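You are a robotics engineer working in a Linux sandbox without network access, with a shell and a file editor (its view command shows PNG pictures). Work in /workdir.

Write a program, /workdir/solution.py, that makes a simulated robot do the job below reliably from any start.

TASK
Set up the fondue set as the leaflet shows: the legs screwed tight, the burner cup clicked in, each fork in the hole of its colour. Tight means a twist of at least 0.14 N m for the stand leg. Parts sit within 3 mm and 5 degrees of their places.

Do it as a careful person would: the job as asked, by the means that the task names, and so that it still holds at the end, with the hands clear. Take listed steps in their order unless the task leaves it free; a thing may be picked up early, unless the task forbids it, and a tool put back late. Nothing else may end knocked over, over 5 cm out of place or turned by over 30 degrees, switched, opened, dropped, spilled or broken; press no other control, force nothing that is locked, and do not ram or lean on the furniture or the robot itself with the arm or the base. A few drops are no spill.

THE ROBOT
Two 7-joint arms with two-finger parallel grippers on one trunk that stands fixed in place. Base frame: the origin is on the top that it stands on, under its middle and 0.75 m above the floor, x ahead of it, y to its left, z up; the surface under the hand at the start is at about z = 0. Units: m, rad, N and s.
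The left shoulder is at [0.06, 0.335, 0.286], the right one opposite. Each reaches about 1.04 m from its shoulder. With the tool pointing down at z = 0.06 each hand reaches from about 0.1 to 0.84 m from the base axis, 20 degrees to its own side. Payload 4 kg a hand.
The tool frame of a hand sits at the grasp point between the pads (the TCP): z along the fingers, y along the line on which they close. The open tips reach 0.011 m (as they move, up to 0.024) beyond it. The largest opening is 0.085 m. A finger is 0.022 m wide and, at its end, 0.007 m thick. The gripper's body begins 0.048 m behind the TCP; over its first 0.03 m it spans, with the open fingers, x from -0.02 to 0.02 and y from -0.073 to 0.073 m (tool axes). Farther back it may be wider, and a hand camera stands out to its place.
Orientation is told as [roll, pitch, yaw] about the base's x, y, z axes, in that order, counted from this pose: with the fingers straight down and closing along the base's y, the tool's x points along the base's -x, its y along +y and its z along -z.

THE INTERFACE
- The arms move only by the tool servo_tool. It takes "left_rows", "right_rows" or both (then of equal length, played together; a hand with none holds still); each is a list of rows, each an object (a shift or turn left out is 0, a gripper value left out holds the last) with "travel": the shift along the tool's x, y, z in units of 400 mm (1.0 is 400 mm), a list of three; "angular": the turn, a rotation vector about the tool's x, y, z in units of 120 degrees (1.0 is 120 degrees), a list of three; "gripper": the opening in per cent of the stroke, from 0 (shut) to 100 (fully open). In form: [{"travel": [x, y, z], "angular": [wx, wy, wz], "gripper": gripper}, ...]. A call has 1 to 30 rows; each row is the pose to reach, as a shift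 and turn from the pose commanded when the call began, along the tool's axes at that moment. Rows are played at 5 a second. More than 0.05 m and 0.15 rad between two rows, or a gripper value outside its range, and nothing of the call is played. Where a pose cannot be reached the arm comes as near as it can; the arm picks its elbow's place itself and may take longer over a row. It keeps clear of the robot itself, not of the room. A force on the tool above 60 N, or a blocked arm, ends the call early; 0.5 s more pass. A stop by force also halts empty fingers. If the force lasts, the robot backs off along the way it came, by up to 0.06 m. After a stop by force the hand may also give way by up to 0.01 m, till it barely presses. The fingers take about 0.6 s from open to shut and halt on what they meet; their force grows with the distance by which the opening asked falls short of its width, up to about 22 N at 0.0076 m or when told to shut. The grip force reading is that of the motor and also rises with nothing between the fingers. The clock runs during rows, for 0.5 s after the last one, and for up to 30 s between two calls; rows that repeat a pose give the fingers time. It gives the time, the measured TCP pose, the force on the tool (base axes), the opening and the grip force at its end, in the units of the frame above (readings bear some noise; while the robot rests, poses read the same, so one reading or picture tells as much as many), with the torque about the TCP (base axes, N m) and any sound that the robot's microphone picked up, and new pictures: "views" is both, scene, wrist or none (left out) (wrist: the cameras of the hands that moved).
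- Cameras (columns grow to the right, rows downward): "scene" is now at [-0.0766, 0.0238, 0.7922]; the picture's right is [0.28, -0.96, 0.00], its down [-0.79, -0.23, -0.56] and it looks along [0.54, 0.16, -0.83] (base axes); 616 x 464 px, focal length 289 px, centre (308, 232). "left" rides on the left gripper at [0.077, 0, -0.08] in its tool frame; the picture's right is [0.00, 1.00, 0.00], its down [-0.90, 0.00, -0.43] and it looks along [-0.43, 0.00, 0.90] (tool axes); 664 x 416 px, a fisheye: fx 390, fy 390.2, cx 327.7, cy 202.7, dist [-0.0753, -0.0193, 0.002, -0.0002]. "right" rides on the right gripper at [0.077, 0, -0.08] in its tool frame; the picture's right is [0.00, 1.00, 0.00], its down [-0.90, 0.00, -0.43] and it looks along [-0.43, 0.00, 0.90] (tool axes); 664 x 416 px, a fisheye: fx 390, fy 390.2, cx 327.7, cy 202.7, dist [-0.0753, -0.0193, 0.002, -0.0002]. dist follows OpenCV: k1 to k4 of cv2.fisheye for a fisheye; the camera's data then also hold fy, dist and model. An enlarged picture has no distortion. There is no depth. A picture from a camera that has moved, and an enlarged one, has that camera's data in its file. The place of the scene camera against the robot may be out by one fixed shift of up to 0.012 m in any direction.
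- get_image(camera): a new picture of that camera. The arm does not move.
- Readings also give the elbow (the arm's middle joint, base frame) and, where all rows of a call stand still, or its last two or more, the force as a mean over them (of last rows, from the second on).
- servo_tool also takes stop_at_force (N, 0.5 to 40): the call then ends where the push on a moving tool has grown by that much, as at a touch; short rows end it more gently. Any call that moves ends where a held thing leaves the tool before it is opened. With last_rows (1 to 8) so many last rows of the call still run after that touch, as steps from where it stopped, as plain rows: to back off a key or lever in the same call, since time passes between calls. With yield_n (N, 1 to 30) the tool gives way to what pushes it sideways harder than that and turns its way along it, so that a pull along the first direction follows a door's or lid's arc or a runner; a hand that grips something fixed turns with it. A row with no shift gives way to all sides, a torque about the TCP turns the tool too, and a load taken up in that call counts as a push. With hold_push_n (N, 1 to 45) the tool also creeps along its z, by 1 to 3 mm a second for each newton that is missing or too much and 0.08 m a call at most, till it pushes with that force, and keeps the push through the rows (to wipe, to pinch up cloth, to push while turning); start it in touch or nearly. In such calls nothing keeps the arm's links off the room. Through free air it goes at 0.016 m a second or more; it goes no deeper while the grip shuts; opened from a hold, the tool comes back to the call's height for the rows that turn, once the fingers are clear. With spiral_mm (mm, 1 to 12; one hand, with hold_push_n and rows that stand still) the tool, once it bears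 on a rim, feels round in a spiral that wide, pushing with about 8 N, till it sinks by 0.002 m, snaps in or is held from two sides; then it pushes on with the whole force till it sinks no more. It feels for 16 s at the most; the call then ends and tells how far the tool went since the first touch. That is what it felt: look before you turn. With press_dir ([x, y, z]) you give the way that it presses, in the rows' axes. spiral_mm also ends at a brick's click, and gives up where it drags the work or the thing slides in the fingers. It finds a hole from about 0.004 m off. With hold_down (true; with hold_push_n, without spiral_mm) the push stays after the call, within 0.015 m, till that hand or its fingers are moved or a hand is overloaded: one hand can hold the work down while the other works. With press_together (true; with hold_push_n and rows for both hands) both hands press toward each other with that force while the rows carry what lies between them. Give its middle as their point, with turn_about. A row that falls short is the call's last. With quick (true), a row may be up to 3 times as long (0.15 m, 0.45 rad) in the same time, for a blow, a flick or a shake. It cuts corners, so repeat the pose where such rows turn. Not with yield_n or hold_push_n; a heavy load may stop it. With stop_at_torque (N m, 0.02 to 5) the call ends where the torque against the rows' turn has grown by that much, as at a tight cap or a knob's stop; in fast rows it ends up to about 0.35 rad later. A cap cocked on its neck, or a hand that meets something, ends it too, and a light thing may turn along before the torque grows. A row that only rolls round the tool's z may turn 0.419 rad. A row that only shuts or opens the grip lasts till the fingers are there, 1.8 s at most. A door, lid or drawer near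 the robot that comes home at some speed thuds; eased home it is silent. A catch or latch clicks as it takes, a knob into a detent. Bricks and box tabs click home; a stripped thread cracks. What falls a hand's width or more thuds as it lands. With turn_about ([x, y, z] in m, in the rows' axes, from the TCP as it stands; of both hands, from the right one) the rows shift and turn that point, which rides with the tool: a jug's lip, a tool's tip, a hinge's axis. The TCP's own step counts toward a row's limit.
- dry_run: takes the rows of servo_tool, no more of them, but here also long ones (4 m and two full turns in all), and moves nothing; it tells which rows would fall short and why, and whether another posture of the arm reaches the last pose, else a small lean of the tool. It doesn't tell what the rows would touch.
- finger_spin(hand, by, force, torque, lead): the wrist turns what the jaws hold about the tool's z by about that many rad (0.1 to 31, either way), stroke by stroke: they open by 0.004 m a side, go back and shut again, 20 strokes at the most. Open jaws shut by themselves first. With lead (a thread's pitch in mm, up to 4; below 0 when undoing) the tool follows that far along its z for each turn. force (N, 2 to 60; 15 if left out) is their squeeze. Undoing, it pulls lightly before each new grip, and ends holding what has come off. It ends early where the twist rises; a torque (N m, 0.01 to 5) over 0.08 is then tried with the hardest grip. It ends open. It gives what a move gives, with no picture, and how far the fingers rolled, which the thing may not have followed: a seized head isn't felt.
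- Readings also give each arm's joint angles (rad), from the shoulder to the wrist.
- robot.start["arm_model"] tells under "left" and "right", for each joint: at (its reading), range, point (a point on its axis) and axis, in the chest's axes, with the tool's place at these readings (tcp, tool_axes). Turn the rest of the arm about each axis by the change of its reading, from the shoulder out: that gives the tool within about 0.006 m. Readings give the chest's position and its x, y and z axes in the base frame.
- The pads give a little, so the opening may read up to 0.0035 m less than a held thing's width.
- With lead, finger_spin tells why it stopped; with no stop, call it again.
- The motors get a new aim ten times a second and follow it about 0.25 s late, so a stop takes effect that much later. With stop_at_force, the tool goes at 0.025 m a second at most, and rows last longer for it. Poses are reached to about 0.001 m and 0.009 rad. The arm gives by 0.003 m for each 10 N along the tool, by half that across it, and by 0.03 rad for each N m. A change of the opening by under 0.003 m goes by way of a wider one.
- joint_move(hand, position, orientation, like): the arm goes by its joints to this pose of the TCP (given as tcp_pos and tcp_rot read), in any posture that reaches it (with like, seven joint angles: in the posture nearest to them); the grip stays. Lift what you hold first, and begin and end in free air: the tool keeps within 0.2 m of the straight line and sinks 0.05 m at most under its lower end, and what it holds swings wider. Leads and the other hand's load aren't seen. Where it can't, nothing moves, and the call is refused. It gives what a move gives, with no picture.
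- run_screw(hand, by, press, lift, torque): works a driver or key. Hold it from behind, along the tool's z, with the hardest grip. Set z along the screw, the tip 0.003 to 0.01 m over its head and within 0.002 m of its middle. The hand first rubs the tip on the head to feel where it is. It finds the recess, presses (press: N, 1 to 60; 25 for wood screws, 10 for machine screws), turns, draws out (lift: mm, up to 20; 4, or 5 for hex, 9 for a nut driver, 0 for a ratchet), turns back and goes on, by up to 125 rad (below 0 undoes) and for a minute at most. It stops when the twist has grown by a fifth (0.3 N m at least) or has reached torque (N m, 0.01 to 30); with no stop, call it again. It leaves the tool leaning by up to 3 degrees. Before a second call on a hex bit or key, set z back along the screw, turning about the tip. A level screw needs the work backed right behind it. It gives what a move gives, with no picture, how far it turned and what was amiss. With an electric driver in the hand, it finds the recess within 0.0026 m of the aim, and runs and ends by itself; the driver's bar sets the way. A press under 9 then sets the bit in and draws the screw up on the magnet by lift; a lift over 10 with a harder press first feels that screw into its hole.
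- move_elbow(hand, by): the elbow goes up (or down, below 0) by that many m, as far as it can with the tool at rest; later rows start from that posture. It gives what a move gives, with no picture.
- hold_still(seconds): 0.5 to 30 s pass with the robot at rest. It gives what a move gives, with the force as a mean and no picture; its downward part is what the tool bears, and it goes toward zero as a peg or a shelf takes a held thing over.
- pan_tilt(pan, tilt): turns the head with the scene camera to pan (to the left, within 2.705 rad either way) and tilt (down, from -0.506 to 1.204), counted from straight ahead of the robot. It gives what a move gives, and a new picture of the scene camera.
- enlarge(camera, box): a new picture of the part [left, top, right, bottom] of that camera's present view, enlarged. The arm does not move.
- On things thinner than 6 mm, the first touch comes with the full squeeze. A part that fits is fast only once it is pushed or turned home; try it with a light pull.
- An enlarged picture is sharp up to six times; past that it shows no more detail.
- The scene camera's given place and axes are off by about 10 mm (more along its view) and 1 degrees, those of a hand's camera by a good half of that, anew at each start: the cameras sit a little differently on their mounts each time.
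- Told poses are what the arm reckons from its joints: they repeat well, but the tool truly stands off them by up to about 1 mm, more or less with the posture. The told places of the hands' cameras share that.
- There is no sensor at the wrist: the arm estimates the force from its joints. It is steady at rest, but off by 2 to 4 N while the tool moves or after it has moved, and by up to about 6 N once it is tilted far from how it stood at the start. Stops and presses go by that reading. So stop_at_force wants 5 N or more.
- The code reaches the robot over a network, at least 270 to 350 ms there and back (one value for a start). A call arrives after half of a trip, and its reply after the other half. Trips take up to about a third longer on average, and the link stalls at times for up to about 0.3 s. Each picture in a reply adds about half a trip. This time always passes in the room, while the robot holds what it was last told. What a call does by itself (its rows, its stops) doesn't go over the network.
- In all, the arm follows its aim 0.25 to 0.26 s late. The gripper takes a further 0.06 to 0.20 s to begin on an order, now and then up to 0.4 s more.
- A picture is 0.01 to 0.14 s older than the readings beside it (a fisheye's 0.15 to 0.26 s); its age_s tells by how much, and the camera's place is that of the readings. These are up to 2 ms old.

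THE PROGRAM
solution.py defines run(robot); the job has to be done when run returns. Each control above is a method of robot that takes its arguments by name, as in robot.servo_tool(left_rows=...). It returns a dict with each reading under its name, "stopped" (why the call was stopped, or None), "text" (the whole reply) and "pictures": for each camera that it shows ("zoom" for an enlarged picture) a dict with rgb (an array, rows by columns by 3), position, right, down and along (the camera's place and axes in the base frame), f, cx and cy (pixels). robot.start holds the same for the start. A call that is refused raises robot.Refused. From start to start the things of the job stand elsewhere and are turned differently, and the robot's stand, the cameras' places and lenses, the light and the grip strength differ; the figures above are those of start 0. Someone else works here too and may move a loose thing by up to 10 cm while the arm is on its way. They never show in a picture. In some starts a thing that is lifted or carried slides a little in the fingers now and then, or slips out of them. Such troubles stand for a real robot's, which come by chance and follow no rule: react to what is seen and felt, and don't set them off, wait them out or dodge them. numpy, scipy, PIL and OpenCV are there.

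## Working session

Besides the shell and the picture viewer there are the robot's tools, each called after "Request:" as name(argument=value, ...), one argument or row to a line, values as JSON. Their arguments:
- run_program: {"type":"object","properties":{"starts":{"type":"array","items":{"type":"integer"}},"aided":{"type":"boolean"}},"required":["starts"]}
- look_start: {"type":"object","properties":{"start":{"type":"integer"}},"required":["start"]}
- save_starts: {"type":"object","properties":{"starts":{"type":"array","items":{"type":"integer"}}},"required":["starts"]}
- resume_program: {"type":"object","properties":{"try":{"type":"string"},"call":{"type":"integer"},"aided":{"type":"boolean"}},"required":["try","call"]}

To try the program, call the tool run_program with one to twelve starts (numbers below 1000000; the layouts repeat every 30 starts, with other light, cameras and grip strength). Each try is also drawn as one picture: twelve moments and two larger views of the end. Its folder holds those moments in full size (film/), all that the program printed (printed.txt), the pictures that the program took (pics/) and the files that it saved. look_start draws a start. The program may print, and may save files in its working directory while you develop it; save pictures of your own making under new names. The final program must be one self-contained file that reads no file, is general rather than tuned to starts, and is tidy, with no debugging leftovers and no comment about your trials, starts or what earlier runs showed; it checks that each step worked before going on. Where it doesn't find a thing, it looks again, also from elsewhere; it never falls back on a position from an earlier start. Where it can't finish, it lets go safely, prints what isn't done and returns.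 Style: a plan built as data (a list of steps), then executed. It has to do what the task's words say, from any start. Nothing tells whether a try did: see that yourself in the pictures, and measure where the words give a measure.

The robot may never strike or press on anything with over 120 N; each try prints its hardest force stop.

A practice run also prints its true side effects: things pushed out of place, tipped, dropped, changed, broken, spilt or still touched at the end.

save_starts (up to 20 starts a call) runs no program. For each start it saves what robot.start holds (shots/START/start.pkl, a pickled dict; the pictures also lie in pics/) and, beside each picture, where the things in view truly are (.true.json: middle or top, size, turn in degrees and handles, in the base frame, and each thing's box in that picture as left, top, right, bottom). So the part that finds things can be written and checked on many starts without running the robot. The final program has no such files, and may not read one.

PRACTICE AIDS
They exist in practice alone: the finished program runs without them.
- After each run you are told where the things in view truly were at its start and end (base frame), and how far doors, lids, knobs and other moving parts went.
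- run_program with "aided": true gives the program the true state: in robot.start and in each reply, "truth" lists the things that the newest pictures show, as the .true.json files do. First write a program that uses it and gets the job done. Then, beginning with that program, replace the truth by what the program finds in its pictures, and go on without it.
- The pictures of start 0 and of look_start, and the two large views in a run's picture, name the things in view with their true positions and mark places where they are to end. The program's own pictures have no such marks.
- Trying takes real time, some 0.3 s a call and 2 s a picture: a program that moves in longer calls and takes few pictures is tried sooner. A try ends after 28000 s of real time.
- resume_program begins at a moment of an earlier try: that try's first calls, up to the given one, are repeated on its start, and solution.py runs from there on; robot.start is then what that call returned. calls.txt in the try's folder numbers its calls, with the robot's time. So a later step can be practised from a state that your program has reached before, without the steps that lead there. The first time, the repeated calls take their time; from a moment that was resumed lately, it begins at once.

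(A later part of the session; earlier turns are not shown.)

```bash
cd /workdir; cat dev/mk.sh dev/logger.py dev/t3.py dev/mock.py dev/ed.py
```

```text
#!/bin/bash
/workdir/dev/build.sh a_base a2_outline b_parts c_vision d_hand e_plan f_bench g_job "$@" h_run
import pickle, time, os, builtins
np.set_printoptions(precision=1,suppress=True,linewidth=220,floatmode='fixed')
_OUT=open(os.environ.get('OUTTXT','out.txt'),'w',buffering=1); _LOG=open(os.environ.get('CALLS','calls.pk'),'wb'); _N=[0]; TRUTH={}; SUP=[]; JOB=[]
def P(*a): builtins.print(*a,file=_OUT)
def print(*a): P('!!',*a); builtins.print(*a)
_call=Link.call
def _logged(self,control,**k):
    if not _N[0]: pickle.dump({a:(v if a!='pictures' else {c:{x:y for x,y in p.items() if x!='rgb'} for c,p in v.items()}) for a,v in self.robot.start.items()},_LOG)
    _N[0]+=1
    try: r=_call(self,control,**k)
    except Setback as e: P(' #',_N[0],'REFUSED',str(e)[:200]); pickle.dump((_N[0],control,k,str(e)),_LOG); raise
    rec={a:v for a,v in r.items() if a not in('pictures','arm_model')}
    rec['cams']={c:{a:v for a,v in p.items() if a!='rgb'} for c,p in r.get('pictures',{}).items()}
    pickle.dump((_N[0],control,k,rec),_LOG); _LOG.flush()
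    if 'truth' in r and r.get('pictures'): TRUTH['now']=r['truth']
    keep=[l.replace('the force on the tool changed by as much as was asked','force').split('; the commanded')[0][:170] for l in r['text'].split('\n') if l and not l.startswith(('left_','right_','chest','head','clock')) and 'joints allow' not in l and ' times' not in l]
    if keep and control not in('get_image','enlarge'): P(' #',_N[0],control,r.get('clock'),' | '.join(keep))
    return r
Link.call=_logged
_TN={'leg':'stand leg','damper':'burner damper','pot':'fondue pot','crock':'dip crock','lid':'fondue lid'}
def cmp(kind,pose):
    if pose is None: return 'None'
    b=kind.balls()[:,:3]; c=(b.max(0)+b.min(0))/2
    if kind in FORKS: c=np.array([0,0,.0885])
    name=_TN.get(kind.name,kind.name.replace(' fork',' fondue fork'))
    ts=[t for t in TRUTH.get('now') or [] if t['name']==name]
    if not ts: return ''
    cs=[apply(pose@turn(Z,a),c) for a in (around(3) if kind is RING else [0])]
    t,c=min(((t,c) for t in ts for c in cs),key=lambda tc:np.linalg.norm(tc[0]['centre']-tc[1]))
    return 'err %s lean %.1f/%s'%((c-t['centre'])*1e3,np.degrees(lean(pose)),t['tilt'])+(' yaw %.1f/%s'%(np.degrees(heading(pose[:,0])),t['yaw']) if kind.period else '')
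def _tw(a,b): return untwist(inverse(a)@b)*[1e3,1e3,1e3,57.3,57.3,57.3] if a is not None and b is not None else None
_sup=Sighting.support
def _s(self): v=_sup(self); SUP.append('%.2f/%d'%(v,len(self.rows))); return v
Sighting.support=_s
_CASES=open(os.environ.get('CASES','cases.pk'),'wb')
_look=Lens.look
def _l(self,*a,**k):
    p=_look(self,*a,**k); p.n=_N[0]; return p
Lens.look=_l
def _enc(x):
    if isinstance(x,Picture): return ('pic',getattr(x,'n',0),x.lens.name,x.carrier,x.opening,x.lens.mount.values.copy(),x.lens.wood,[(f.pose,f.half,f.ring,f.flare,f.skin) for f in x.fingers])
    if isinstance(x,Part): return ('part',x.name)
    if isinstance(x,list): return [_enc(y) for y in x]
    return x
def _case(name,b,a):
    pickle.dump((name,_N[0],[(p.name,p.pose,p.sure,p.lost_at,p.fitted) for p in [b.board,b.leaflet,*b.parts]],_enc(list(a)),TRUTH.get('now')),_CASES); _CASES.flush()
def wrap(cls,name,show):
    f=getattr(cls,name)
    def g(self,*a,**k):
        if cls is Bench: _case(name,self,a)
        n=len(SUP); before=show(self,a,None,None); r=f(self,*a,**k)
        t=show(self,a,r,before)
        if t: P('  ',name,'#%d'%_N[0],t,' '.join(SUP[n:][-4:]))
        del SUP[n:]; return r
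    setattr(cls,name,g)
wrap(Bench,'calibrate',lambda s,a,r,b:1 if b is None else f'{r} {untwist(s.board.pose)[[0,1,5]]*1e3}')
wrap(Bench,'in_hand',lambda s,a,r,b:1 if b is None else f'{_tw(a[2],r)} '+(cmp(a[1].kind,a[0][0].carrier@r) if r is not None else ''))
wrap(Bench,'track_board',lambda s,a,r,b:[s.board.pose] if b is None else f'{_tw(b[0],r)}')
wrap(Bench,'pinpoint',lambda s,a,r,b:[a[1].pose] if b is None else f'{r} {_tw(b[0],a[1].pose)} {cmp(a[1].kind,a[1].pose)}')
wrap(Bench,'review',lambda s,a,r,b:[{p:p.pose for p in s.parts}] if b is None else f'{a[1].sure:.2f} {cmp(a[1].kind,a[1].pose)} '+' '.join(f'[{p.name} MOVED {None if p.pose is None else (p.pose-q)[:3,3]*1e3}]' for p,q in b[0].items() if q is not None and (p.pose is None or np.linalg.norm((p.pose-q)[:3,3])>.006)))
wrap(Bench,'search',lambda s,a,r,b:[[p for p in a[1] if p.pose is None]] if b is None else b[0] and f'found {[p.name for p in b[0] if p.pose is not None]}'[:100])
_ref=refine; LAST=[]
def refine(s,g,*a): _ref(s,g,*a); LAST[:]=[s,g]
wrap(Bench,'sits',lambda s,a,r,b:1 if b is None else f'{r} {LAST[1][0].values*[1e3,1e3,1e3,57.3,57.3,57.3]} {cmp(a[1].kind,LAST[1][0].pose)}')
wrap(Job,'lower',lambda s,a,r,b:1 if b is None else f'short {r*1e3:.1f} F {s.load.hand.reading("wrist_force")}')
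wrap(Job,'choose_carry',lambda s,a,r,b:[time.process_time()] if b is None else (f'{r.hand.name} cost {r.cost:.1f} tilt {np.pi-lean(r.tool):.2f} at {a[0].pose[:3,3]*1e3}' if r else 'NONE')+' cpu %.1f'%(time.process_time()-b[0]))
_do=Job.do
def _d(self,step):
    JOB[:]=[self]; P('==',step.text,'#%d'%_N[0],'t',self.link.readings['clock'],'cpu %.0f'%time.process_time())
    try: return _do(self,step)
    except Hopeless: raise
    except Exception:
        import traceback; P(traceback.format_exc()); raise
Job.do=_d
# kinematic run with vision stubbed by truth
import os,sys,time,pickle; os.environ['OUTTXT']='/tmp/out%s.txt'%sys.argv[1]; os.environ['CALLS']='/tmp/calls.pk'; os.environ['CASES']='/tmp/cases.pk'
sys.path.insert(0,'/workdir/dev'); from mock import Mock; from lay import things
exec(open('/workdir/solution.py').read())
KN={'stand leg':LEG,'burner cup':CUP,'fuel tin':TIN,'burner damper':DAMPER,'pot ring':RING,'fondue pot':POT,'dip crock':CROCK,'fondue lid':LID}
src=open('/workdir/dev/S.py').read(); exec(src[src.index('def truth_pose'):src.index('STARTS')])
class M(Mock):
    def finger_spin(s,**k): s.t+=120; r=s.reply('rose to the torque',''); r['fingers rolled']=25; return r
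    def servo_tool(s,**k):
        job=JOB[0]; h='left' if 'left_rows' in k else 'right'; rows=k[h+'_rows']
        if k.get('stop_at_force')==TOUCH:
            n=len(rows); step=np.linalg.norm(rows[0]['travel'])*.4; k[h+'_rows']=rows[:n-round(.006/step)]
        r=Mock.servo_tool(s,**k); r['heard']='snap'
        if rows[-1].get('gripper')==0: s.op[h]=r[h+'_opening']=CUR[0].kind.hold.width
        return r
CUR=[None]; _r=Job.reach
def reach(self,part,choose): CUR[0]=part; return _r(self,part,choose)
Job.reach=reach
def fb(self,pic):
    t=[t for t in T if t['name']=='fondue base'][0]; self.board.pose=shift(t['centre'][0],t['centre'][1]+.0425); self.room=room(self.board.pose); self.leaflet.pose=self.board.pose@shift(.13,-.03); return True
def search(self,pic,parts):
    L=[truth_pose(t) for t in T if t['name'] in KN or 'fondue fork' in t['name']]
    for p in self.parts:
        m=[x for x in L if x[0] is p.kind]
        if p.pose is None:
            if m: p.pose=m[0][1]; p.sure=1
            else: p.pose=shift(.3,5+len(p.name)); p.sure=1; P('missing',p.name)
        if m: L[:]=[x for x in L if x is not m[0]]
def sits(self,pics,part,place): part.fitted=True; part.pose=part.kind.turned_like(self.board.pose@place,part.pose); return True
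Bench.calibrate=lambda s,p:True; Bench.search=search; Bench.review=lambda *a:None; Bench.pinpoint=lambda *a:True
Bench.in_hand=lambda s,p,part,held:held; Bench.track_board=lambda s,p:s.board.pose; Bench.sits=sits
for s in map(int,sys.argv[2:]):
    T=things(s); start=pickle.load(open(f'/workdir/shots/{s}/start.pkl','rb')); m=M(globals(),start); t0=time.process_time(); P('#### start',s)
    builtins.print('start',s,len(T),end=': '); run(m); builtins.print('   t %.0f calls %d cpu %.0f'%(m.t,m.n,time.process_time()-t0),flush=True)
import pickle,numpy as np,copy
from scipy.spatial.transform import Rotation
class Mock:
    class Refused(Exception): pass
    def __init__(s,G,start,truth=()):
        s.G=G; s.start=start; s.r={k:v for k,v in start.items()}; s.truth=list(truth); s.t=0; s.n=0
        s.arms={h:G['Arm'](start['arm_model'][h],np.array([0,0,.2858])) for h in ('left','right')}
        s.q={h:np.array(start[h+'_joint angles']) for h in s.arms}; s.op={h:start[h+'_opening'] for h in s.arms}
    def tool(s,h): return s.arms[h].forward(s.q[h][None])[2][0]
    def reply(s,stopped=None,text=''):
        r=dict(s.r); r.pop('arm_model',None); s.n+=1; s.t+=0.85
        for h in s.arms:
            T=s.tool(h); r[h+'_tcp_pos']=T[:3,3].tolist(); r[h+'_tcp_rot']=Rotation.from_matrix((T@s.G['DOWN'])[:3,:3]).as_euler('xyz').tolist(); r[h+'_joint angles']=s.q[h].tolist(); r[h+'_opening']=s.op[h]
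        r.update(stopped=stopped,text=text,clock=round(s.t,1)); return r
    def servo_tool(s,left_rows=None,right_rows=None,**k):
        text=''
        for h,rows in (('left',left_rows),('right',right_rows)):
            if not rows: continue
            assert len(rows)<=30; T=s.tool(h); last=np.zeros(6)
            for row in rows:
                v=np.r_[np.array(row.get('travel',[0,0,0]))*.4,np.array(row.get('angular',[0,0,0]))*2.0944]
                assert np.linalg.norm((v-last)[:3])<=0.05 and np.linalg.norm((v-last)[3:])<=0.42
                s.t+=max(0.2,np.linalg.norm((v-last)[:3])/0.025 if 'stop_at_force' in k else 0); last=v
                q=s.arms[h].settle(s.q[h],T@s.G['twist'](v))
                if s.arms[h].slack(q).min()<0: text='out of reach'; break
                s.q[h]=q
                if 'gripper' in row: s.op[h]=row['gripper']*.00085; s.t+=0.5
        return s.reply(text=text)
    def joint_move(s,hand,position,orientation,like):
        T=s.G['frame'](position,Rotation.from_euler('xyz',orientation).as_matrix())@s.G['DOWN']
        q=s.arms[hand].settle(np.array(like),T); s.t+=0.8+np.abs(q-s.q[hand]).max()/0.33; s.q[hand]=q; return s.reply()
    def pic(s,cam):
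        p=dict(rgb=np.zeros((8,8,3),np.uint8),position=np.array([0,0,.8]),right=np.array([0,-1.,0]),down=np.array([-1.,0,0]),along=np.array([0,0,-1.]),f=300,cx=300,cy=200)
        s.t+=2.5; return dict(stopped=None,text='',pictures={cam:p},truth=s.truth)
    def get_image(s,camera): return s.pic(camera)
    def enlarge(s,camera,box): return s.pic('zoom')
    def pan_tilt(s,pan,tilt): r=s.reply(); r.update(s.pic('scene')); return r
    def finger_spin(s,**k): s.t+=120; return s.reply('the twist at the wrist rose to the torque asked for')
def sub(f,a,b,n=1):
    f='/workdir/src/'+f; s=open(f).read(); assert s.count(a)>=1,(f,a)
    if n==1: assert s.count(a)==1,(f,a,s.count(a))
    open(f,'w').write(s.replace(a,b))
def cut(f,a,b,new):
    "replace from the start of a up to (not including) b"
    f='/workdir/src/'+f; s=open(f).read(); assert s.count(a)==1,(f,a,s.count(a)); i=s.index(a); j=s.index(b,i+1) if b else len(s)
    open(f,'w').write(s[:i]+new+s[j:])
A,O,B,C,D,E,F,G,H='a_base.py a2_outline.py b_parts.py c_vision.py d_hand.py e_plan.py f_bench.py g_job.py h_run.py'.split()
```

```bash
cd /workdir; ls runs | tail -30; tail -n 60 solution.py; for d in runs/02[0-3]*; do echo "== $d"; cut -c1-260 $d/printed.txt | head -30; done
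```

```text
016_start12
016_start16
016_start19
016_start20
016_start24
016_start27
016_start29
016_start3
016_start5
016_start8
017_start3
017_start6
017_start9
018_start0
018_start1
018_start10
018_start11
018_start12
018_start2
018_start25
018_start4
018_start5
018_start7
018_start8
018_start9
019_start4
020_start4
021_start4
022_start2
023_start4
import numpy as np
def run(robot):
    H='right'
    def rows(rs, **k): return robot.servo_tool(**{H + '_rows': rs}, **k)
    z0 = robot.start[H + '_tcp_pos'][2] + .008
    def back():
        r = rows([{'gripper': 30}])
        r = rows([{'travel': [0, 0, (r[H + '_tcp_pos'][2] - z0) / .4]}] * 2)
        return r
    for n in (10, 14, 17, 20, 23, 26):
        r = back(); f0 = r[H + '_wrist_force']
        r = rows([{'gripper': 0}]); z = r[H + '_tcp_pos'][2]
        r = rows([{'travel': [0, 0, .001 * k / .4]} for k in range(1, 15)], stop_at_force=n)
        print('stop', n, round(1e3 * (z - r[H + '_tcp_pos'][2]), 1), f0, r[H + '_wrist_force'], r[H + '_grasp_force'], str(r['stopped'])[:12])
    for n in (8, 12, 15, 18):
        r = back()
        r = rows([{'gripper': 0}]); z = r[H + '_tcp_pos'][2]
        for _ in range(2):
            r = rows([{}] * 4, hold_push_n=n)
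            print('push', n, round(1e3 * (z - r[H + '_tcp_pos'][2]), 1), r[H + '_wrist_force'], r.get(H + '_mean force'))
            if z - r[H + '_tcp_pos'][2] > .008: break
    r = back()
    for n in (3, 4, 5):
        r = back()
        r = rows([{'travel': [0, 0, .001 * k / .4]} for k in range(1, 15)], stop_at_force=n - 2)
        print('free', n - 2, str(r['stopped'])[:18])
== runs/020_start4
[('stand leg', -148.0, [0.471, -0.06, 0.065]), ('fondue base', -90.0, [0.395, -0.103, 0.064])]
0.4 60 0.24 253.0 [0.4701, -0.0597, 0.0805] [-0.002, -0.002, 2.175] 0.0253 ['fingers rolled: 0.401', 'strokes: 1'] [('stand leg', -148.0, [0.471, -0.06, 0.065]), ('fondue base', -90.0, [0.395, -0.103, 0.064])]
-2.5 60 0.24 265.8 [0.4708, -0.0602, 0.0806] [-0.003, 0.0, -1.604] 0.0253 ['fingers rolled: -2.496', 'strokes: 2'] [('stand leg', -148.0, [0.471, -0.06, 0.065]), ('fondue base', -90.0, [0.395, -0.103, 0.064])]
12 15 0.155 330.1 [0.4707, -0.0608, 0.0817] [0.0, -0.007, 2.115] 0.0253 ['fingers rolled: 12.008', 'strokes: 5'] [('stand leg', -148.0, [0.471, -0.06, 0.065]), ('fondue base', -90.0, [0.395, -0.103, 0.064])]
0.4 60 0.24 336.0 [0.4707, -0.0609, 0.0818] [0.004, -0.004, 1.712] 0.0253 ['fingers rolled: 0.401', 'strokes: 1'] [('stand leg', -148.0, [0.471, -0.06, 0.065]), ('fondue base', -90.0, [0.395, -0.103, 0.064])]
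-2.5 60 0.24 349.1 [0.4704, -0.0608, 0.0817] [-0.003, 0.003, -2.067] 0.0253 ['fingers rolled: -2.496', 'strokes: 2'] [('stand leg', -148.0, [0.471, -0.06, 0.065]), ('fondue base', -90.0, [0.395, -0.103, 0.064])]
12 15 0.155 410.4 [0.471, -0.0606, 0.0828] [0.0, -0.007, 1.639] 0.0253 ['fingers rolled: 8.378', 'strokes: 6'] [('stand leg', -149.0, [0.471, -0.06, 0.065]), ('fondue base', -90.0, [0.396, -0.102, 0.064])]
0.4 60 0.24 417.2 [0.4709, -0.061, 0.0832] [0.002, -0.004, 1.241] 0.0253 ['fingers rolled: 0.401', 'strokes: 1'] [('stand leg', -149.0, [0.471, -0.06, 0.065]), ('fondue base', -90.0, [0.396, -0.102, 0.064])]
== runs/021_start4
nip 0.14 0.03 250.1 [-0.002, -0.004, 2.509] 0.016 21.0 [-0.04, -0.22, 0.06] ["right joints allow a turn about the tool's z of: [2.793, -5.061]", 'stopped in row 3 (right hand): the torque grew by the amount asked; the commanded pose is now the measured one']
nip 0.15 0.03 257.8 [-0.002, 0.0, 2.599] 0.016 20.8 [-0.2, 0.01, 0.11] ["right joints allow a turn about the tool's z of: [2.793, -5.061]", 'stopped in row 11 (right hand): the torque grew by the amount asked; the commanded pose is now the measured one']
nip 0.16 0.03 266.6 [-0.002, -0.002, 2.555] 0.016 20.7 [-0.09, -0.1, 0.15] ["right joints allow a turn about the tool's z of: [2.793, -5.061]"]
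nip 0.18 0.03 276.6 [-0.002, 0.0, 2.504] 0.016 20.8 [-0.1, -0.08, 0.02] ["right joints allow a turn about the tool's z of: [2.793, -5.236]"]
nip 0.2 0.03 287.7 [-0.003, -0.003, 2.461] 0.016 20.6 [-0.31, -0.15, 0.15] ["right joints allow a turn about the tool's z of: [2.618, -5.236]"]
nip 0.15 0.03 295.2 [-0.003, -0.005, 2.41] 0.016 20.8 [-0.21, -0.14, 0.06] ["right joints allow a turn about the tool's z of: [2.618, -5.236]"]
nip 0.15 0.03 302.0 [0.0, -0.002, 2.646] 0.016 20.9 [-0.04, 0.04, 0.07] ["right joints allow a turn about the tool's z of: [2.793, -5.061]", 'stopped in row 6 (right hand): the torque grew by the amount asked; the commanded pose is now the measured one']
nip 0.15 0.1 307.9 [0.0, -0.002, 2.552] 0.016 20.5 [-0.35, -0.05, 0.2] ["right joints allow a turn about the tool's z of: [2.793, -5.236]"]
nip 0.15 0.1 313.4 [0.0, -0.005, 2.447] 0.016 21.0 [-0.22, 0.03, 0.16] ["right joints allow a turn about the tool's z of: [2.618, -5.236]"]
nip 0.15 0.1 319.1 [-0.002, -0.005, 2.606] 0.016 20.4 [-0.1, 0.04, 0.2] ["right joints allow a turn about the tool's z of: [2.793, -5.061]", 'stopped in row 3 (right hand): the torque grew by the amount asked; the commanded pose is now the measured one']
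== runs/022_start2
 pan, tilt: [-0.134, 1.124]
fingers rolled: 6.004
strokes: 3 [('stand', 82.0)] [0.347, 1.0, -0.845, 1.335, 0.759, 1.14, 2.628]
[('stand', 82.0)] [1.157, 0.932, 0.784, 1.381, -0.689, 1.108, 1.529]
0.02 [('stand', 81.0)] 1.332 0.03 stopped in r
0.03 [('stand', 80.0)] 1.306 0.0 stopped in r
0.04 [('stand', 78.0)] 1.272 0.09 stopped in r
0.05 [('stand', 76.0)] 1.248 0.04 stopped in r
0.06 [('stand', 75.0)] 1.23 0.13 stopped in r
0.08 [('stand', 75.0)] 1.215 0.07 stopped in r
0.08 [('stand', 74.0)] 1.199 0.1 stopped in r
0.1 [('stand', 73.0)] 1.185 0.02 stopped in r
0.1 [('stand', 69.0)] 1.117 0.1 stopped in r
0.12 [('stand', 67.0)] 1.093 0.15 stopped in r
0.12 [('stand', 51.0)] 0.796 0.0 None
0.14 [('stand', 49.0)] 0.774 0.1 stopped in r
0.14 [('stand', 43.0)] 0.66 0.09 stopped in r
0.16 [('stand', 28.0)] 0.405 0.15 stopped in r
0.16 [('stand', 11.0)] 0.108 0.25 None
0.18 [('stand', -6.0)] -0.191 0.14 None
0.2 [('stand', -9.0)] -0.248 0.04 stopped in r
0.22 [('stand', -10.0)] -0.272 0.13 stopped in r
0.24 [('stand', -12.0)] -0.319 0.15 stopped in r
0.26 [('stand', -23.0)] -0.59 0.16 stopped in r
0.28 [('stand', -24.0)] -0.599 0.03 stopped in r
0.3 [('stand', -25.0)] -0.616 0.24 stopped in r
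== runs/023_start4
stop 10 0.0 [-1.0, 1.2, -1.7] [-1.5, 0.9, -0.9] 20.9 stopped in r
stop 14 2.5 [-1.8, 0.7, -1.4] [-1.2, 0.1, -0.5] 21.0 stopped in r
stop 17 7.2 [-1.4, 1.3, -1.6] [-2.5, -0.9, 12.4] 20.9 None
stop 20 7.5 [-1.0, 0.5, -1.2] [-2.9, -1.9, 13.2] 20.8 None
stop 23 7.4 [-0.8, 1.0, -2.1] [-4.1, -2.6, 13.4] 20.5 None
stop 26 8.2 [0.1, 1.0, -1.1] [-2.8, -1.5, 11.5] 20.4 None
push 8 0.4 [-4.2, -1.2, 7.2] [-4.23, -1.35, 7.81]
push 8 0.4 [-4.0, -1.1, 7.6] [-4.13, -1.22, 7.89]
push 12 3.2 [-4.1, -1.2, 10.0] [-3.98, -1.38, 9.33]
push 12 3.4 [-4.2, -1.3, 11.0] [-4.47, -1.49, 11.72]
push 15 4.0 [-2.7, -0.8, 12.1] [-3.15, -0.69, 10.37]
push 15 7.0 [-2.9, -0.5, 12.7] [-3.05, -0.94, 12.74]
push 18 6.0 [-3.7, -0.9, 11.2] [-5.04, -1.42, 11.14]
push 18 11.7 [-2.9, 0.0, 12.8] [-3.72, -0.75, 12.75]
free 1 stopped in row 10 
free 2 stopped in row 7 (
free 3 None
```

```bash
cd /workdir; grep -h "finger_spin" runs/018_*/out.txt | cut -c1-330 | sed 's/^ # [0-9]* //' | head -50
```

```text
finger_spin 187.5 fingers rolled: 16.232 | strokes: 6
finger_spin 252.3 fingers rolled: 9.425 | strokes: 6 | stopped: it turns too hard, or the strokes slip, at about 0.18 N m
finger_spin 373.3 fingers rolled: 14.661 | strokes: 6
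finger_spin 439.8 fingers rolled: 11.414 | strokes: 6
finger_spin 509.6 fingers rolled: 13.614 | strokes: 5
finger_spin 596.8 fingers rolled: 9.076 | strokes: 7 | stopped: it turns too hard, or the strokes slip, at about 0.21 N m
finger_spin 714.9 fingers rolled: 14.312 | strokes: 6
finger_spin 779.0 fingers rolled: 10.437 | strokes: 6 | stopped: it turns too hard, or the strokes slip, at about 0.18 N m
finger_spin 179.9 fingers rolled: 16.232 | strokes: 6
finger_spin 241.2 fingers rolled: 8.954 | strokes: 6 | stopped: the twist at the wrist rose to the torque asked for
finger_spin 363.8 fingers rolled: 14.486 | strokes: 6
finger_spin 431.6 fingers rolled: 11.537 | strokes: 6 | stopped: the twist at the wrist rose to the torque asked for
finger_spin 548.5 fingers rolled: 14.661 | strokes: 6
finger_spin 617.8 fingers rolled: 11.292 | strokes: 6 | stopped: it turns too hard, or the strokes slip, at about 0.23 N m
finger_spin 187.4 fingers rolled: 15.533 | strokes: 6
finger_spin 254.2 fingers rolled: 10.437 | strokes: 6 | stopped: it turns too hard, or the strokes slip, at about 0.19 N m
finger_spin 386.6 fingers rolled: 17.279 | strokes: 6
finger_spin 439.4 fingers rolled: 7.749 | strokes: 5 | stopped: it turns too hard, or the strokes slip, at about 0.22 N m
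finger_spin 573.0 fingers rolled: 17.628 | strokes: 6
finger_spin 634.0 fingers rolled: 8.29 | strokes: 6 | stopped: the twist at the wrist rose to the torque asked for
finger_spin 190.0 fingers rolled: 17.279 | strokes: 6
finger_spin 249.4 fingers rolled: 7.837 | strokes: 6 | stopped: the twist at the wrist rose to the torque asked for
finger_spin 380.7 fingers rolled: 17.977 | strokes: 6
finger_spin 440.2 fingers rolled: 7.313 | strokes: 6 | stopped: the twist at the wrist rose to the torque asked for
finger_spin 567.0 fingers rolled: 14.137 | strokes: 6
finger_spin 641.0 fingers rolled: 11.781 | strokes: 7 | stopped: the twist at the wrist rose to the torque asked for
finger_spin 176.2 fingers rolled: 15.01 | strokes: 6
finger_spin 239.9 fingers rolled: 10.455 | strokes: 6 | stopped: it turns too hard, or the strokes slip, at about 0.17 N m
finger_spin 367.9 fingers rolled: 17.453 | strokes: 6
finger_spin 420.1 fingers rolled: 7.295 | strokes: 5 | stopped: it turns too hard, or the strokes slip, at about 0.18 N m
finger_spin 546.3 fingers rolled: 15.184 | strokes: 6
finger_spin 609.4 fingers rolled: 9.547 | strokes: 6 | stopped: it turns too hard, or the strokes slip, at about 0.20 N m
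finger_spin 196.2 fingers rolled: 17.279 | strokes: 6
finger_spin 246.8 fingers rolled: 7.61 | strokes: 5 | stopped: the twist at the wrist rose to the torque asked for
finger_spin 364.6 fingers rolled: 15.01 | strokes: 6
finger_spin 426.6 fingers rolled: 10.105 | strokes: 6 | stopped: the twist at the wrist rose to the torque asked for
finger_spin 549.7 fingers rolled: 16.406 | strokes: 6
finger_spin 601.6 fingers rolled: 8.762 | strokes: 5 | stopped: the twist at the wrist rose to the torque asked for
finger_spin 188.3 fingers rolled: 17.977 | strokes: 6
finger_spin 242.8 fingers rolled: 7.749 | strokes: 5 | stopped: it turns too hard, or the strokes slip, at about 0.22 N m
finger_spin 363.2 fingers rolled: 15.708 | strokes: 6
finger_spin 428.9 fingers rolled: 9.983 | strokes: 6 | stopped: it turns too hard, or the strokes slip, at about 0.22 N m
finger_spin 553.7 fingers rolled: 17.628 | strokes: 6
finger_spin 607.5 fingers rolled: 8.203 | strokes: 5 | stopped: the twist at the wrist rose to the torque asked for
finger_spin 175.7 fingers rolled: 15.882 | strokes: 6
finger_spin 236.2 fingers rolled: 12.566 | strokes: 5
finger_spin 295.9 fingers rolled: 9.425 | strokes: 6
finger_spin 387.1 fingers rolled: 16.406 | strokes: 6
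finger_spin 452.7 fingers rolled: 12.566 | strokes: 5
finger_spin 518.5 fingers rolled: 12.566 | strokes: 5
```

```bash
cd /workdir; grep -n "fork" runs/018_start11/out.txt | head -20; awk '/== put the red fork/,0' runs/018_start11/out.txt | cut -c1-210 | head -70; grep -h "lower" runs/018_*/out.txt | awk '{print $4}' | sort -n | awk '{printf "%s ",$1}' | fold -w 220 | tail -3
```

```text
4:   search #7 found ['first leg', 'second leg', 'burner cup', 'pot ring', 'pot', 'yellow fork', 'blue fork', 'whit 0.86/96 0.79/73 0.88/101 0.68/101
13:   search #23 found ['damper', 'lid', 'red fork', 'green fork', 'purple fork'] 0.96/92 0.93/91 0.82/91 0.96/92
152:== put the red fork into its hole #380 t 969.0 cpu 31
165:== put the yellow fork into its hole #412 t 1027.0 cpu 34
190:!! put the yellow fork into its hole: the right hand fell short by 0.020 m: no stop
199:!! put the yellow fork into its hole: the board is not where it was
200:!! put the yellow fork into its hole: the right hand fell short by 0.018 m: no stop
206:!! Stopped: the board was not found again. Not done: put the yellow fork into its hole; put the green fork into its hole; put the blue fork into its hole; put the white fork into its hole; put the purple fork into its hole; look the set over and clear the hands away
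== put the red fork into its hole #380 t 969.0 cpu 31
   choose_carry #380 right cost 3.5 tilt 0.38 at [ 353.4 -339.5   22.0] cpu 2.0 
   review #383 0.72 err [ 0.2 -0.6 -0.0] lean 90.0/90  0.83/95 0.89/96 0.86/95 0.94/95
   pinpoint #385 True [-0.1 -1.2 -0.3 -0.3  0.2 -0.0] err [ 0.0 -0.3 -0.7] lean 89.7/90 0.91/94
 # 395 REFUSED joint_move was refused: it found no way there; nothing moved
   in_hand #399 [ 0.7 -0.5 -1.1 -0.0 -0.4 -0.1] err [ 0.1 -0.1 -0.3] lean 0.3/0 0.81/93 0.77/93
   track_board #399 [ 0.7 -0.3 -0.0  0.0 -0.0 -0.3] 0.92/36
   in_hand #404 [ 0.0  2.9 -0.2  1.1 -0.0  0.0] err [ 0.9 -0.0 -1.3] lean 0.8/0 0.80/93 0.74/93
   track_board #404 [ 0.2  0.1  0.0  0.0 -0.0 -0.1] 0.80/44
 # 408 servo_tool 1023.2 stopped in row 30 (right hand): force
   lower #408 short -1.8 F [ 2.2 -1.1  0.5] 
   track_board #412 [-1.5  0.6 -0.8  0.1  0.0  0.4] 0.84/235
   sits #412 True [-1.3  1.9 -0.8  0.3  0.4 -0.0] err [-0.6  1.1 -1.2] lean 0.6/0 0.92/71 0.96/71
== put the yellow fork into its hole #412 t 1027.0 cpu 34
   choose_carry #412 right cost 4.3 tilt 0.20 at [ 393.1 -252.1   22.0] cpu 2.6 
   review #417 0.96 err [ 0.4 -0.6 -0.0] lean 90.0/90  0.90/97 0.91/97 0.91/97 0.89/98
   pinpoint #419 True [ 0.1  0.2  0.0  0.0 -0.0  0.0] err [ 0.5 -0.6  0.2] lean 90.0/90 0.84/101
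   in_hand #430 [-0.5  2.0 -0.1  1.2  0.1 -0.1] err [ 0.7 -0.9  0.6] lean 1.1/0 0.82/102 0.84/102
   track_board #430 [0.0 0.0 0.0 0.0 0.0 0.0] 
   in_hand #435 [-0.1 -0.1  0.0 -0.0  0.1  0.0] err [ 0.7 -0.5  0.6] lean 0.7/2 0.82/102 0.88/102
   track_board #435 [ 0.4  0.2 -0.5  0.0 -0.0 -0.2] 0.87/87
 # 439 servo_tool 1072.3 stopped in row 4 (right hand): force
   lower #439 short 102.1 F [ 3.0 -1.1  0.4] 
   in_hand #445 [ 0.0  0.2 -0.0  0.1  0.0  0.0] err [ 1.3 -0.8 -0.1] lean 0.2/1 0.84/102 0.85/102
   track_board #445 [ 0.6 -0.3 -0.8  0.1 -0.0 -0.0] 0.88/90
 # 449 servo_tool 1082.8 stopped in row 4 (right hand): force
   lower #449 short 102.4 F [ 1.7 -0.5 -0.6] 
 # 450 servo_tool 1095.1 the right tool went since the first touch: [0.0027, 0.0011, -0.0798]
   in_hand #456 [ 0.4  1.0  0.1  0.5 -0.1  0.0] err [ 0.1 -0.4  0.6] lean 0.6/1 0.87/102 0.90/102
   track_board #456 [-0.3  0.1 -0.4  0.0 -0.0 -0.1] 0.87/90
 # 460 servo_tool 1108.8 stopped in row 4 (right hand): force
   lower #460 short 102.2 F [ 2.1 -1.3  2.1] 
 # 461 servo_tool 1119.0 the right tool went since the first touch: [0.002, -0.0007, -0.08]
   in_hand #467 [-0.3  0.9 -0.1  0.3  0.1  0.0] err [ 0.6 -0.9 -0.1] lean 0.5/1 0.84/102 0.84/102
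   track_board #467 [-0.0  0.4 -0.5  0.0 -0.0  0.1] 0.92/90
 # 471 servo_tool 1132.7 stopped in row 4 (right hand): force
   lower #471 short 101.9 F [ 2.0 -1.1 -0.6] 
 # 472 servo_tool 1145.0 the right tool went since the first touch: [0.0, -0.0047, -0.0801]
!! put the yellow fork into its hole: the right hand fell short by 0.020 m: no stop
 # 476 joint_move 1157.8 heard: thud
 # 479 servo_tool 1167.6 stopped in row 20 (right hand): force
   lower #479 short 6.1 F [ 4.1 -0.4  0.3] 
   choose_carry #481 right cost 1.8 tilt 0.38 at [364.1 449.5   6.5] cpu 0.5 
   review #484 0.83 err [ 0.0 -1.8  0.5] lean 90.0/90  0.83/95
   pinpoint #486 True [ 0.3 -1.9 -0.2  0.1 -0.3 -0.0] err [-0.1 -1.6 -1.6] lean 90.1/90 0.88/98
   in_hand #500 [-0.8  0.2 -0.3  0.2  0.4  0.1] err [-0.3  0.8  0.7] lean 0.5/0 0.77/98 0.77/98
   track_board #500 None 0.07/122 0.23/31
!! put the yellow fork into its hole: the board is not where it was
!! put the yellow fork into its hole: the right hand fell short by 0.018 m: no stop
 # 510 servo_tool 1225.8 stopped in row 7 (right hand): force
   lower #510 short 44.8 F [ 1.1  0.2 -0.4] 
   track_board #516 None 0.13/277 0.32/178
   track_board #519 None 0.18/292 0.15/297
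   track_board #522 None 0.14/299 0.17/307
!! Stopped: the board was not found again. Not done: put the yellow fork into its hole; put the green fork into its hole; put the blue fork into its hole; put the white fork into its hole; put the purple fork i
-0.0 -0.0 -0.0 -0.0 0.0 0.0 0.0 0.0 0.0 0.0 0.1 0.1 0.1 0.1 0.1 0.1 0.1 0.1 0.1 0.1 0.1 0.1 0.1 0.1 0.1 0.1 0.1 0.1 0.1 0.1 0.1 0.2 0.2 0.2 0.2 0.2 0.2 0.2 0.2 0.2 0.2 0.2 0.2 0.3 0.3 0.3 0.3 0.4 0.4 0.4 0.4 0.4 0.4 0.4 
0.4 0.5 0.5 0.5 0.5 0.5 0.5 0.5 0.6 0.6 0.6 0.6 0.7 0.7 0.7 0.7 0.7 0.7 0.7 0.7 0.8 0.9 0.9 0.9 0.9 0.9 1.1 1.1 1.2 1.4 2.4 4.0 4.5 6.1 10.2 13.0 44.8 99.6 99.8 99.9 100.3 101.0 101.7 101.8 101.9 101.9 102.1 102.2 102.2 
102.2 102.4 102.4 
```

```bash
cd /workdir; grep -h "sits" runs/018_*/out.txt | grep -c True; grep "sits.*False" runs/018_*/out.txt | cut -c1-200; for f in runs/018_*/out.txt; do awk '/== put the red fork/,0' $f | grep "sits" ; done | awk '{print}' | cut -c1-130 | head -70
```

```text
209
runs/018_start10/out.txt:   sits #72 False [ 0.7  1.3 -3.0  0.2 -0.3  1.5] err [0.5 0.4 1.7] lean 0.3/0 0.39/112 0.11/112 0.75/112 0.89/112
   sits #416 True [-1.9  0.8 -1.0  0.3  0.2  0.1] err [-0.8  1.3 -0.1] lean 0.5/0 0.83/70 0.99/70
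   sits #469 True [ 0.9  1.1 -0.5 -0.7 -0.6  0.0] err [0.6 0.1 0.2] lean 1.0/0 0.92/88 0.97/88
   sits #501 True [-0.9  0.7 -1.5 -0.1 -0.2  0.3] err [-0.1  0.7 -0.7] lean 0.2/0 0.80/75 0.93/75
   sits #606 True [-0.6  0.2 -0.1 -1.2 -0.5  0.0] err [-0.6  1.6  0.8] lean 1.3/0 0.83/90 0.90/90
   sits #638 True [-0.8  1.1  0.6  0.7  0.3  0.4] err [ 0.5 -1.0  1.6] lean 0.8/0 0.84/73 0.95/73
   sits #670 True [-0.4  1.9  0.4  0.9  0.2 -0.2] err [0.2 0.2 1.2] lean 0.9/0 0.84/74 0.92/74
   sits #426 True [-1.5  1.4 -1.2  0.2  0.4  0.1] err [-0.8  0.6 -1.6] lean 0.4/0 0.86/70 0.97/70
   sits #454 True [-1.9  0.9 -1.4  0.1  0.3  0.1] err [-0.0  0.6 -1.8] lean 0.3/0 0.92/73 0.96/73
   sits #490 True [-2.0  1.1 -1.5  0.2  0.3  0.2] err [-1.3  0.6 -1.2] lean 0.3/0 0.82/74 0.97/74
   sits #522 True [-1.5 -0.0  0.3 -1.1 -0.4  0.4] err [-1.7  2.3  0.5] lean 1.1/0 0.93/92 0.93/92
   sits #568 True [-1.0  0.3  0.6  0.7  0.8 -0.3] err [ 0.5 -0.7 -0.0] lean 1.1/0 0.91/74 0.91/74
   sits #600 True [-0.5  1.3 -1.1  0.2  0.2  0.1] err [-0.2 -0.4 -1.2] lean 0.3/0 0.68/76 0.92/76
   sits #436 True [-0.7  0.5 -1.5 -0.2  0.1  0.3] err [-1.3  2.1 -1.3] lean 0.2/0 0.75/76 0.87/76
   sits #468 True [-1.3  0.5 -1.5 -0.2  0.1  0.2] err [-1.0  1.8 -1.1] lean 0.2/0 0.79/76 0.93/76
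   sits #501 True [-0.1  0.6 -1.5 -0.1  0.1  0.3] err [-1.7  1.0 -0.7] lean 0.3/0 0.72/75 0.97/75
   sits #533 True [-1.0  0.5 -0.5 -0.1  0.3 -0.0] err [ 0.1 -0.5  0.0] lean 0.3/0 0.65/77 0.82/77
   sits #565 True [-0.4 -0.4  1.2  0.7  0.4 -0.1] err [-0.3 -2.1  1.8] lean 0.9/0 0.86/77 0.79/77
   sits #597 True [-0.8 -0.7  1.1  0.9  0.4 -0.1] err [ 0.5 -2.2  1.6] lean 1.0/0 0.71/77 0.87/77
   sits #412 True [-1.3  1.9 -0.8  0.3  0.4 -0.0] err [-0.6  1.1 -1.2] lean 0.6/0 0.92/71 0.96/71
   sits #408 True [-0.7  1.4 -0.8  0.1  0.1 -0.1] err [-0.8  0.1 -0.3] lean 0.2/0 0.96/67 0.97/67
   sits #438 True [-0.5  1.5 -1.4  0.2  0.0  0.1] err [-1.9  1.3 -0.8] lean 0.2/0 0.93/82 0.90/82
   sits #471 True [-1.4  1.2 -1.4  0.1  0.1  0.2] err [-0.6  0.8 -0.8] lean 0.1/0 0.91/74 0.97/74
   sits #502 True [-1.1  1.2 -1.3  0.1  0.1 -0.1] err [-1.6  1.6 -0.7] lean 0.2/0 0.91/74 0.96/74
   sits #534 True [ 0.6  0.7  0.1 -0.7 -0.3 -0.1] err [-0.6  0.8  0.5] lean 0.7/0 0.82/91 0.86/91
   sits #568 True [-0.6  1.3  0.8  1.1  0.4 -0.3] err [-0.5 -1.2  1.5] lean 1.2/0 0.75/73 0.89/73
   sits #469 True [-0.1  0.6 -1.6 -0.2 -0.1  0.1] err [ 0.6 -0.0 -2.1] lean 0.2/0 0.86/63 0.97/63
   sits #509 True [-0.8 -0.6 -1.3 -0.3 -0.2 -0.1] err [-1.0  0.5 -2.0] lean 0.3/0 0.80/69 0.97/69
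   sits #541 True [-0.4  0.9 -1.3  0.0  0.1  0.1] err [-0.8  1.0 -1.8] lean 0.1/0 0.89/75 0.99/75
   sits #573 True [ 0.1  0.3 -1.4 -0.1 -0.0  0.1] err [-0.6  0.9 -2.1] lean 0.1/0 0.90/68 1.00/68
   sits #605 True [-1.0  0.9  0.8  0.6  0.4 -0.1] err [ 1.3 -1.0  0.1] lean 0.8/0 0.92/75 0.95/75
   sits #633 True [-0.9  1.0  0.5  0.9  0.2 -0.0] err [ 0.6 -0.6 -0.1] lean 0.9/0 0.87/77 0.87/77
   sits #406 True [-0.3  1.9 -1.4  0.2 -0.0 -0.0] err [-0.4  1.2 -0.4] lean 0.2/0 0.90/69 0.99/69
   sits #444 True [-0.9  1.2 -1.3  0.1 -0.1  0.0] err [-0.5  1.3 -0.8] lean 0.2/0 0.84/82 0.99/82
   sits #479 True [ 0.1  1.7 -1.3  0.2 -0.1  0.1] err [-0.6  1.9 -0.4] lean 0.2/0 0.84/77 0.99/77
   sits #516 True [ 0.2  1.7 -1.4 -0.0 -0.0  0.0] err [-0.2  1.2 -0.7] lean 0.1/0 0.77/73 0.96/73
   sits #547 True [-0.7  1.5  0.7  1.0  0.4 -0.1] err [ 0.7 -0.5  1.5] lean 1.1/0 0.86/73 0.92/73
   sits #579 True [-0.3  0.4 -0.8  0.3 -0.1 -0.0] err [ 0.3  1.2 -0.3] lean 0.3/0 0.86/76 0.93/76
   sits #422 True [-0.9  1.0 -1.0  0.3  0.3 -0.0] err [-0.4  1.0 -0.9] lean 0.4/0 0.96/70 0.99/70
   sits #455 True [ 0.2  0.4 -0.3 -0.7 -0.3  0.0] err [0.0 1.7 0.4] lean 0.7/0 0.81/85 0.91/85
   sits #484 True [-1.0  1.5 -1.4  0.1  0.1 -0.1] err [-1.1  0.7 -1.2] lean 0.2/0 0.89/74 0.97/74
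   sits #516 True [-1.5  0.8 -1.4  0.1  0.1 -0.0] err [-0.3  1.2 -1.5] lean 0.3/0 0.88/75 0.96/75
   sits #547 True [0.1 0.6 0.8 0.7 0.2 0.1] err [ 0.3 -0.2  1.1] lean 0.9/0 0.90/73 0.89/73
   sits #579 True [-0.8  0.7  0.7  0.7  0.2  0.1] err [ 0.8 -0.7  0.7] lean 0.8/0 0.85/75 0.92/75
   sits #410 True [-0.6 -0.2 -0.8 -0.5 -0.4  0.4] err [-1.1  1.2 -0.9] lean 0.6/0 0.91/76 0.91/76
   sits #442 True [-0.6  0.5 -1.5 -0.2 -0.2 -0.3] err [-1.4  1.9 -1.6] lean 0.3/0 0.90/77 0.90/77
   sits #473 True [-0.1  1.1 -1.5  0.3  0.1 -0.3] err [-0.1  1.1 -1.5] lean 0.3/0 0.84/77 0.90/77
   sits #505 True [-0.2  0.8 -0.3  0.6  0.4  0.0] err [-0.6  1.2 -0.2] lean 0.8/0 0.71/76 0.89/76
   sits #536 True [0.2 0.0 0.4 0.5 0.4 0.1] err [ 0.1 -0.6 -0.0] lean 0.8/0 0.92/75 0.89/75
   sits #565 True [-0.0  0.0  0.6  0.7  0.1  0.2] err [ 1.1 -2.3  0.5] lean 0.7/0 0.81/78 0.85/78
   sits #430 True [-2.0  1.1 -1.6  0.2  0.3  0.2] err [-1.9  1.1 -1.1] lean 0.4/0 0.90/73 0.96/73
   sits #464 True [-1.2  0.8 -1.5 -0.3 -0.1  0.3] err [-1.7  0.6 -1.3] lean 0.3/0 0.82/73 0.92/73
   sits #500 True [ 0.2  0.3 -0.8 -0.1  0.0  0.2] err [-0.3  0.0 -0.4] lean 0.1/0 0.64/67 0.87/67
   sits #535 True [-1.2  0.9 -0.3  0.6  0.5 -0.0] err [-1.2  0.9 -0.2] lean 0.8/0 0.65/75 0.88/75
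   sits #567 True [-0.1 -0.0  0.9  0.6  0.5  0.3] err [-0.7 -1.5  1.4] lean 0.8/0 0.87/76 0.91/76
   sits #598 True [-0.2  0.7 -0.8 -0.1 -0.1  0.2] err [-1.0  0.2 -0.5] lean 0.1/0 0.86/78 0.91/78
   sits #463 True [-0.7  0.8 -1.1  0.3  0.2  0.2] err [-1.0  1.1 -0.9] lean 0.4/0 0.88/76 0.96/76
   sits #495 True [-0.5  1.2 -1.5 -0.0  0.0  0.1] err [-1.0  1.4 -0.9] lean 0.1/0 0.89/82 0.95/82
   sits #529 True [-0.8 -0.4 -0.9 -0.3 -0.1  0.3] err [-0.6  1.0 -0.9] lean 0.3/0 0.92/75 0.93/68
   sits #566 True [-1.2  0.6 -0.7  0.1  0.2  0.0] err [-0.2 -0.6 -0.8] lean 0.4/0 0.69/75 0.85/75
   sits #597 True [-0.3  0.7  0.9  0.8  0.4 -0.3] err [-0.2 -1.2  1.2] lean 1.0/0 0.92/73 0.84/73
   sits #629 True [-1.0  0.3  0.8  0.5  0.4 -0.3] err [ 0.0 -1.5  1.3] lean 0.7/0 0.86/74 0.88/74
```

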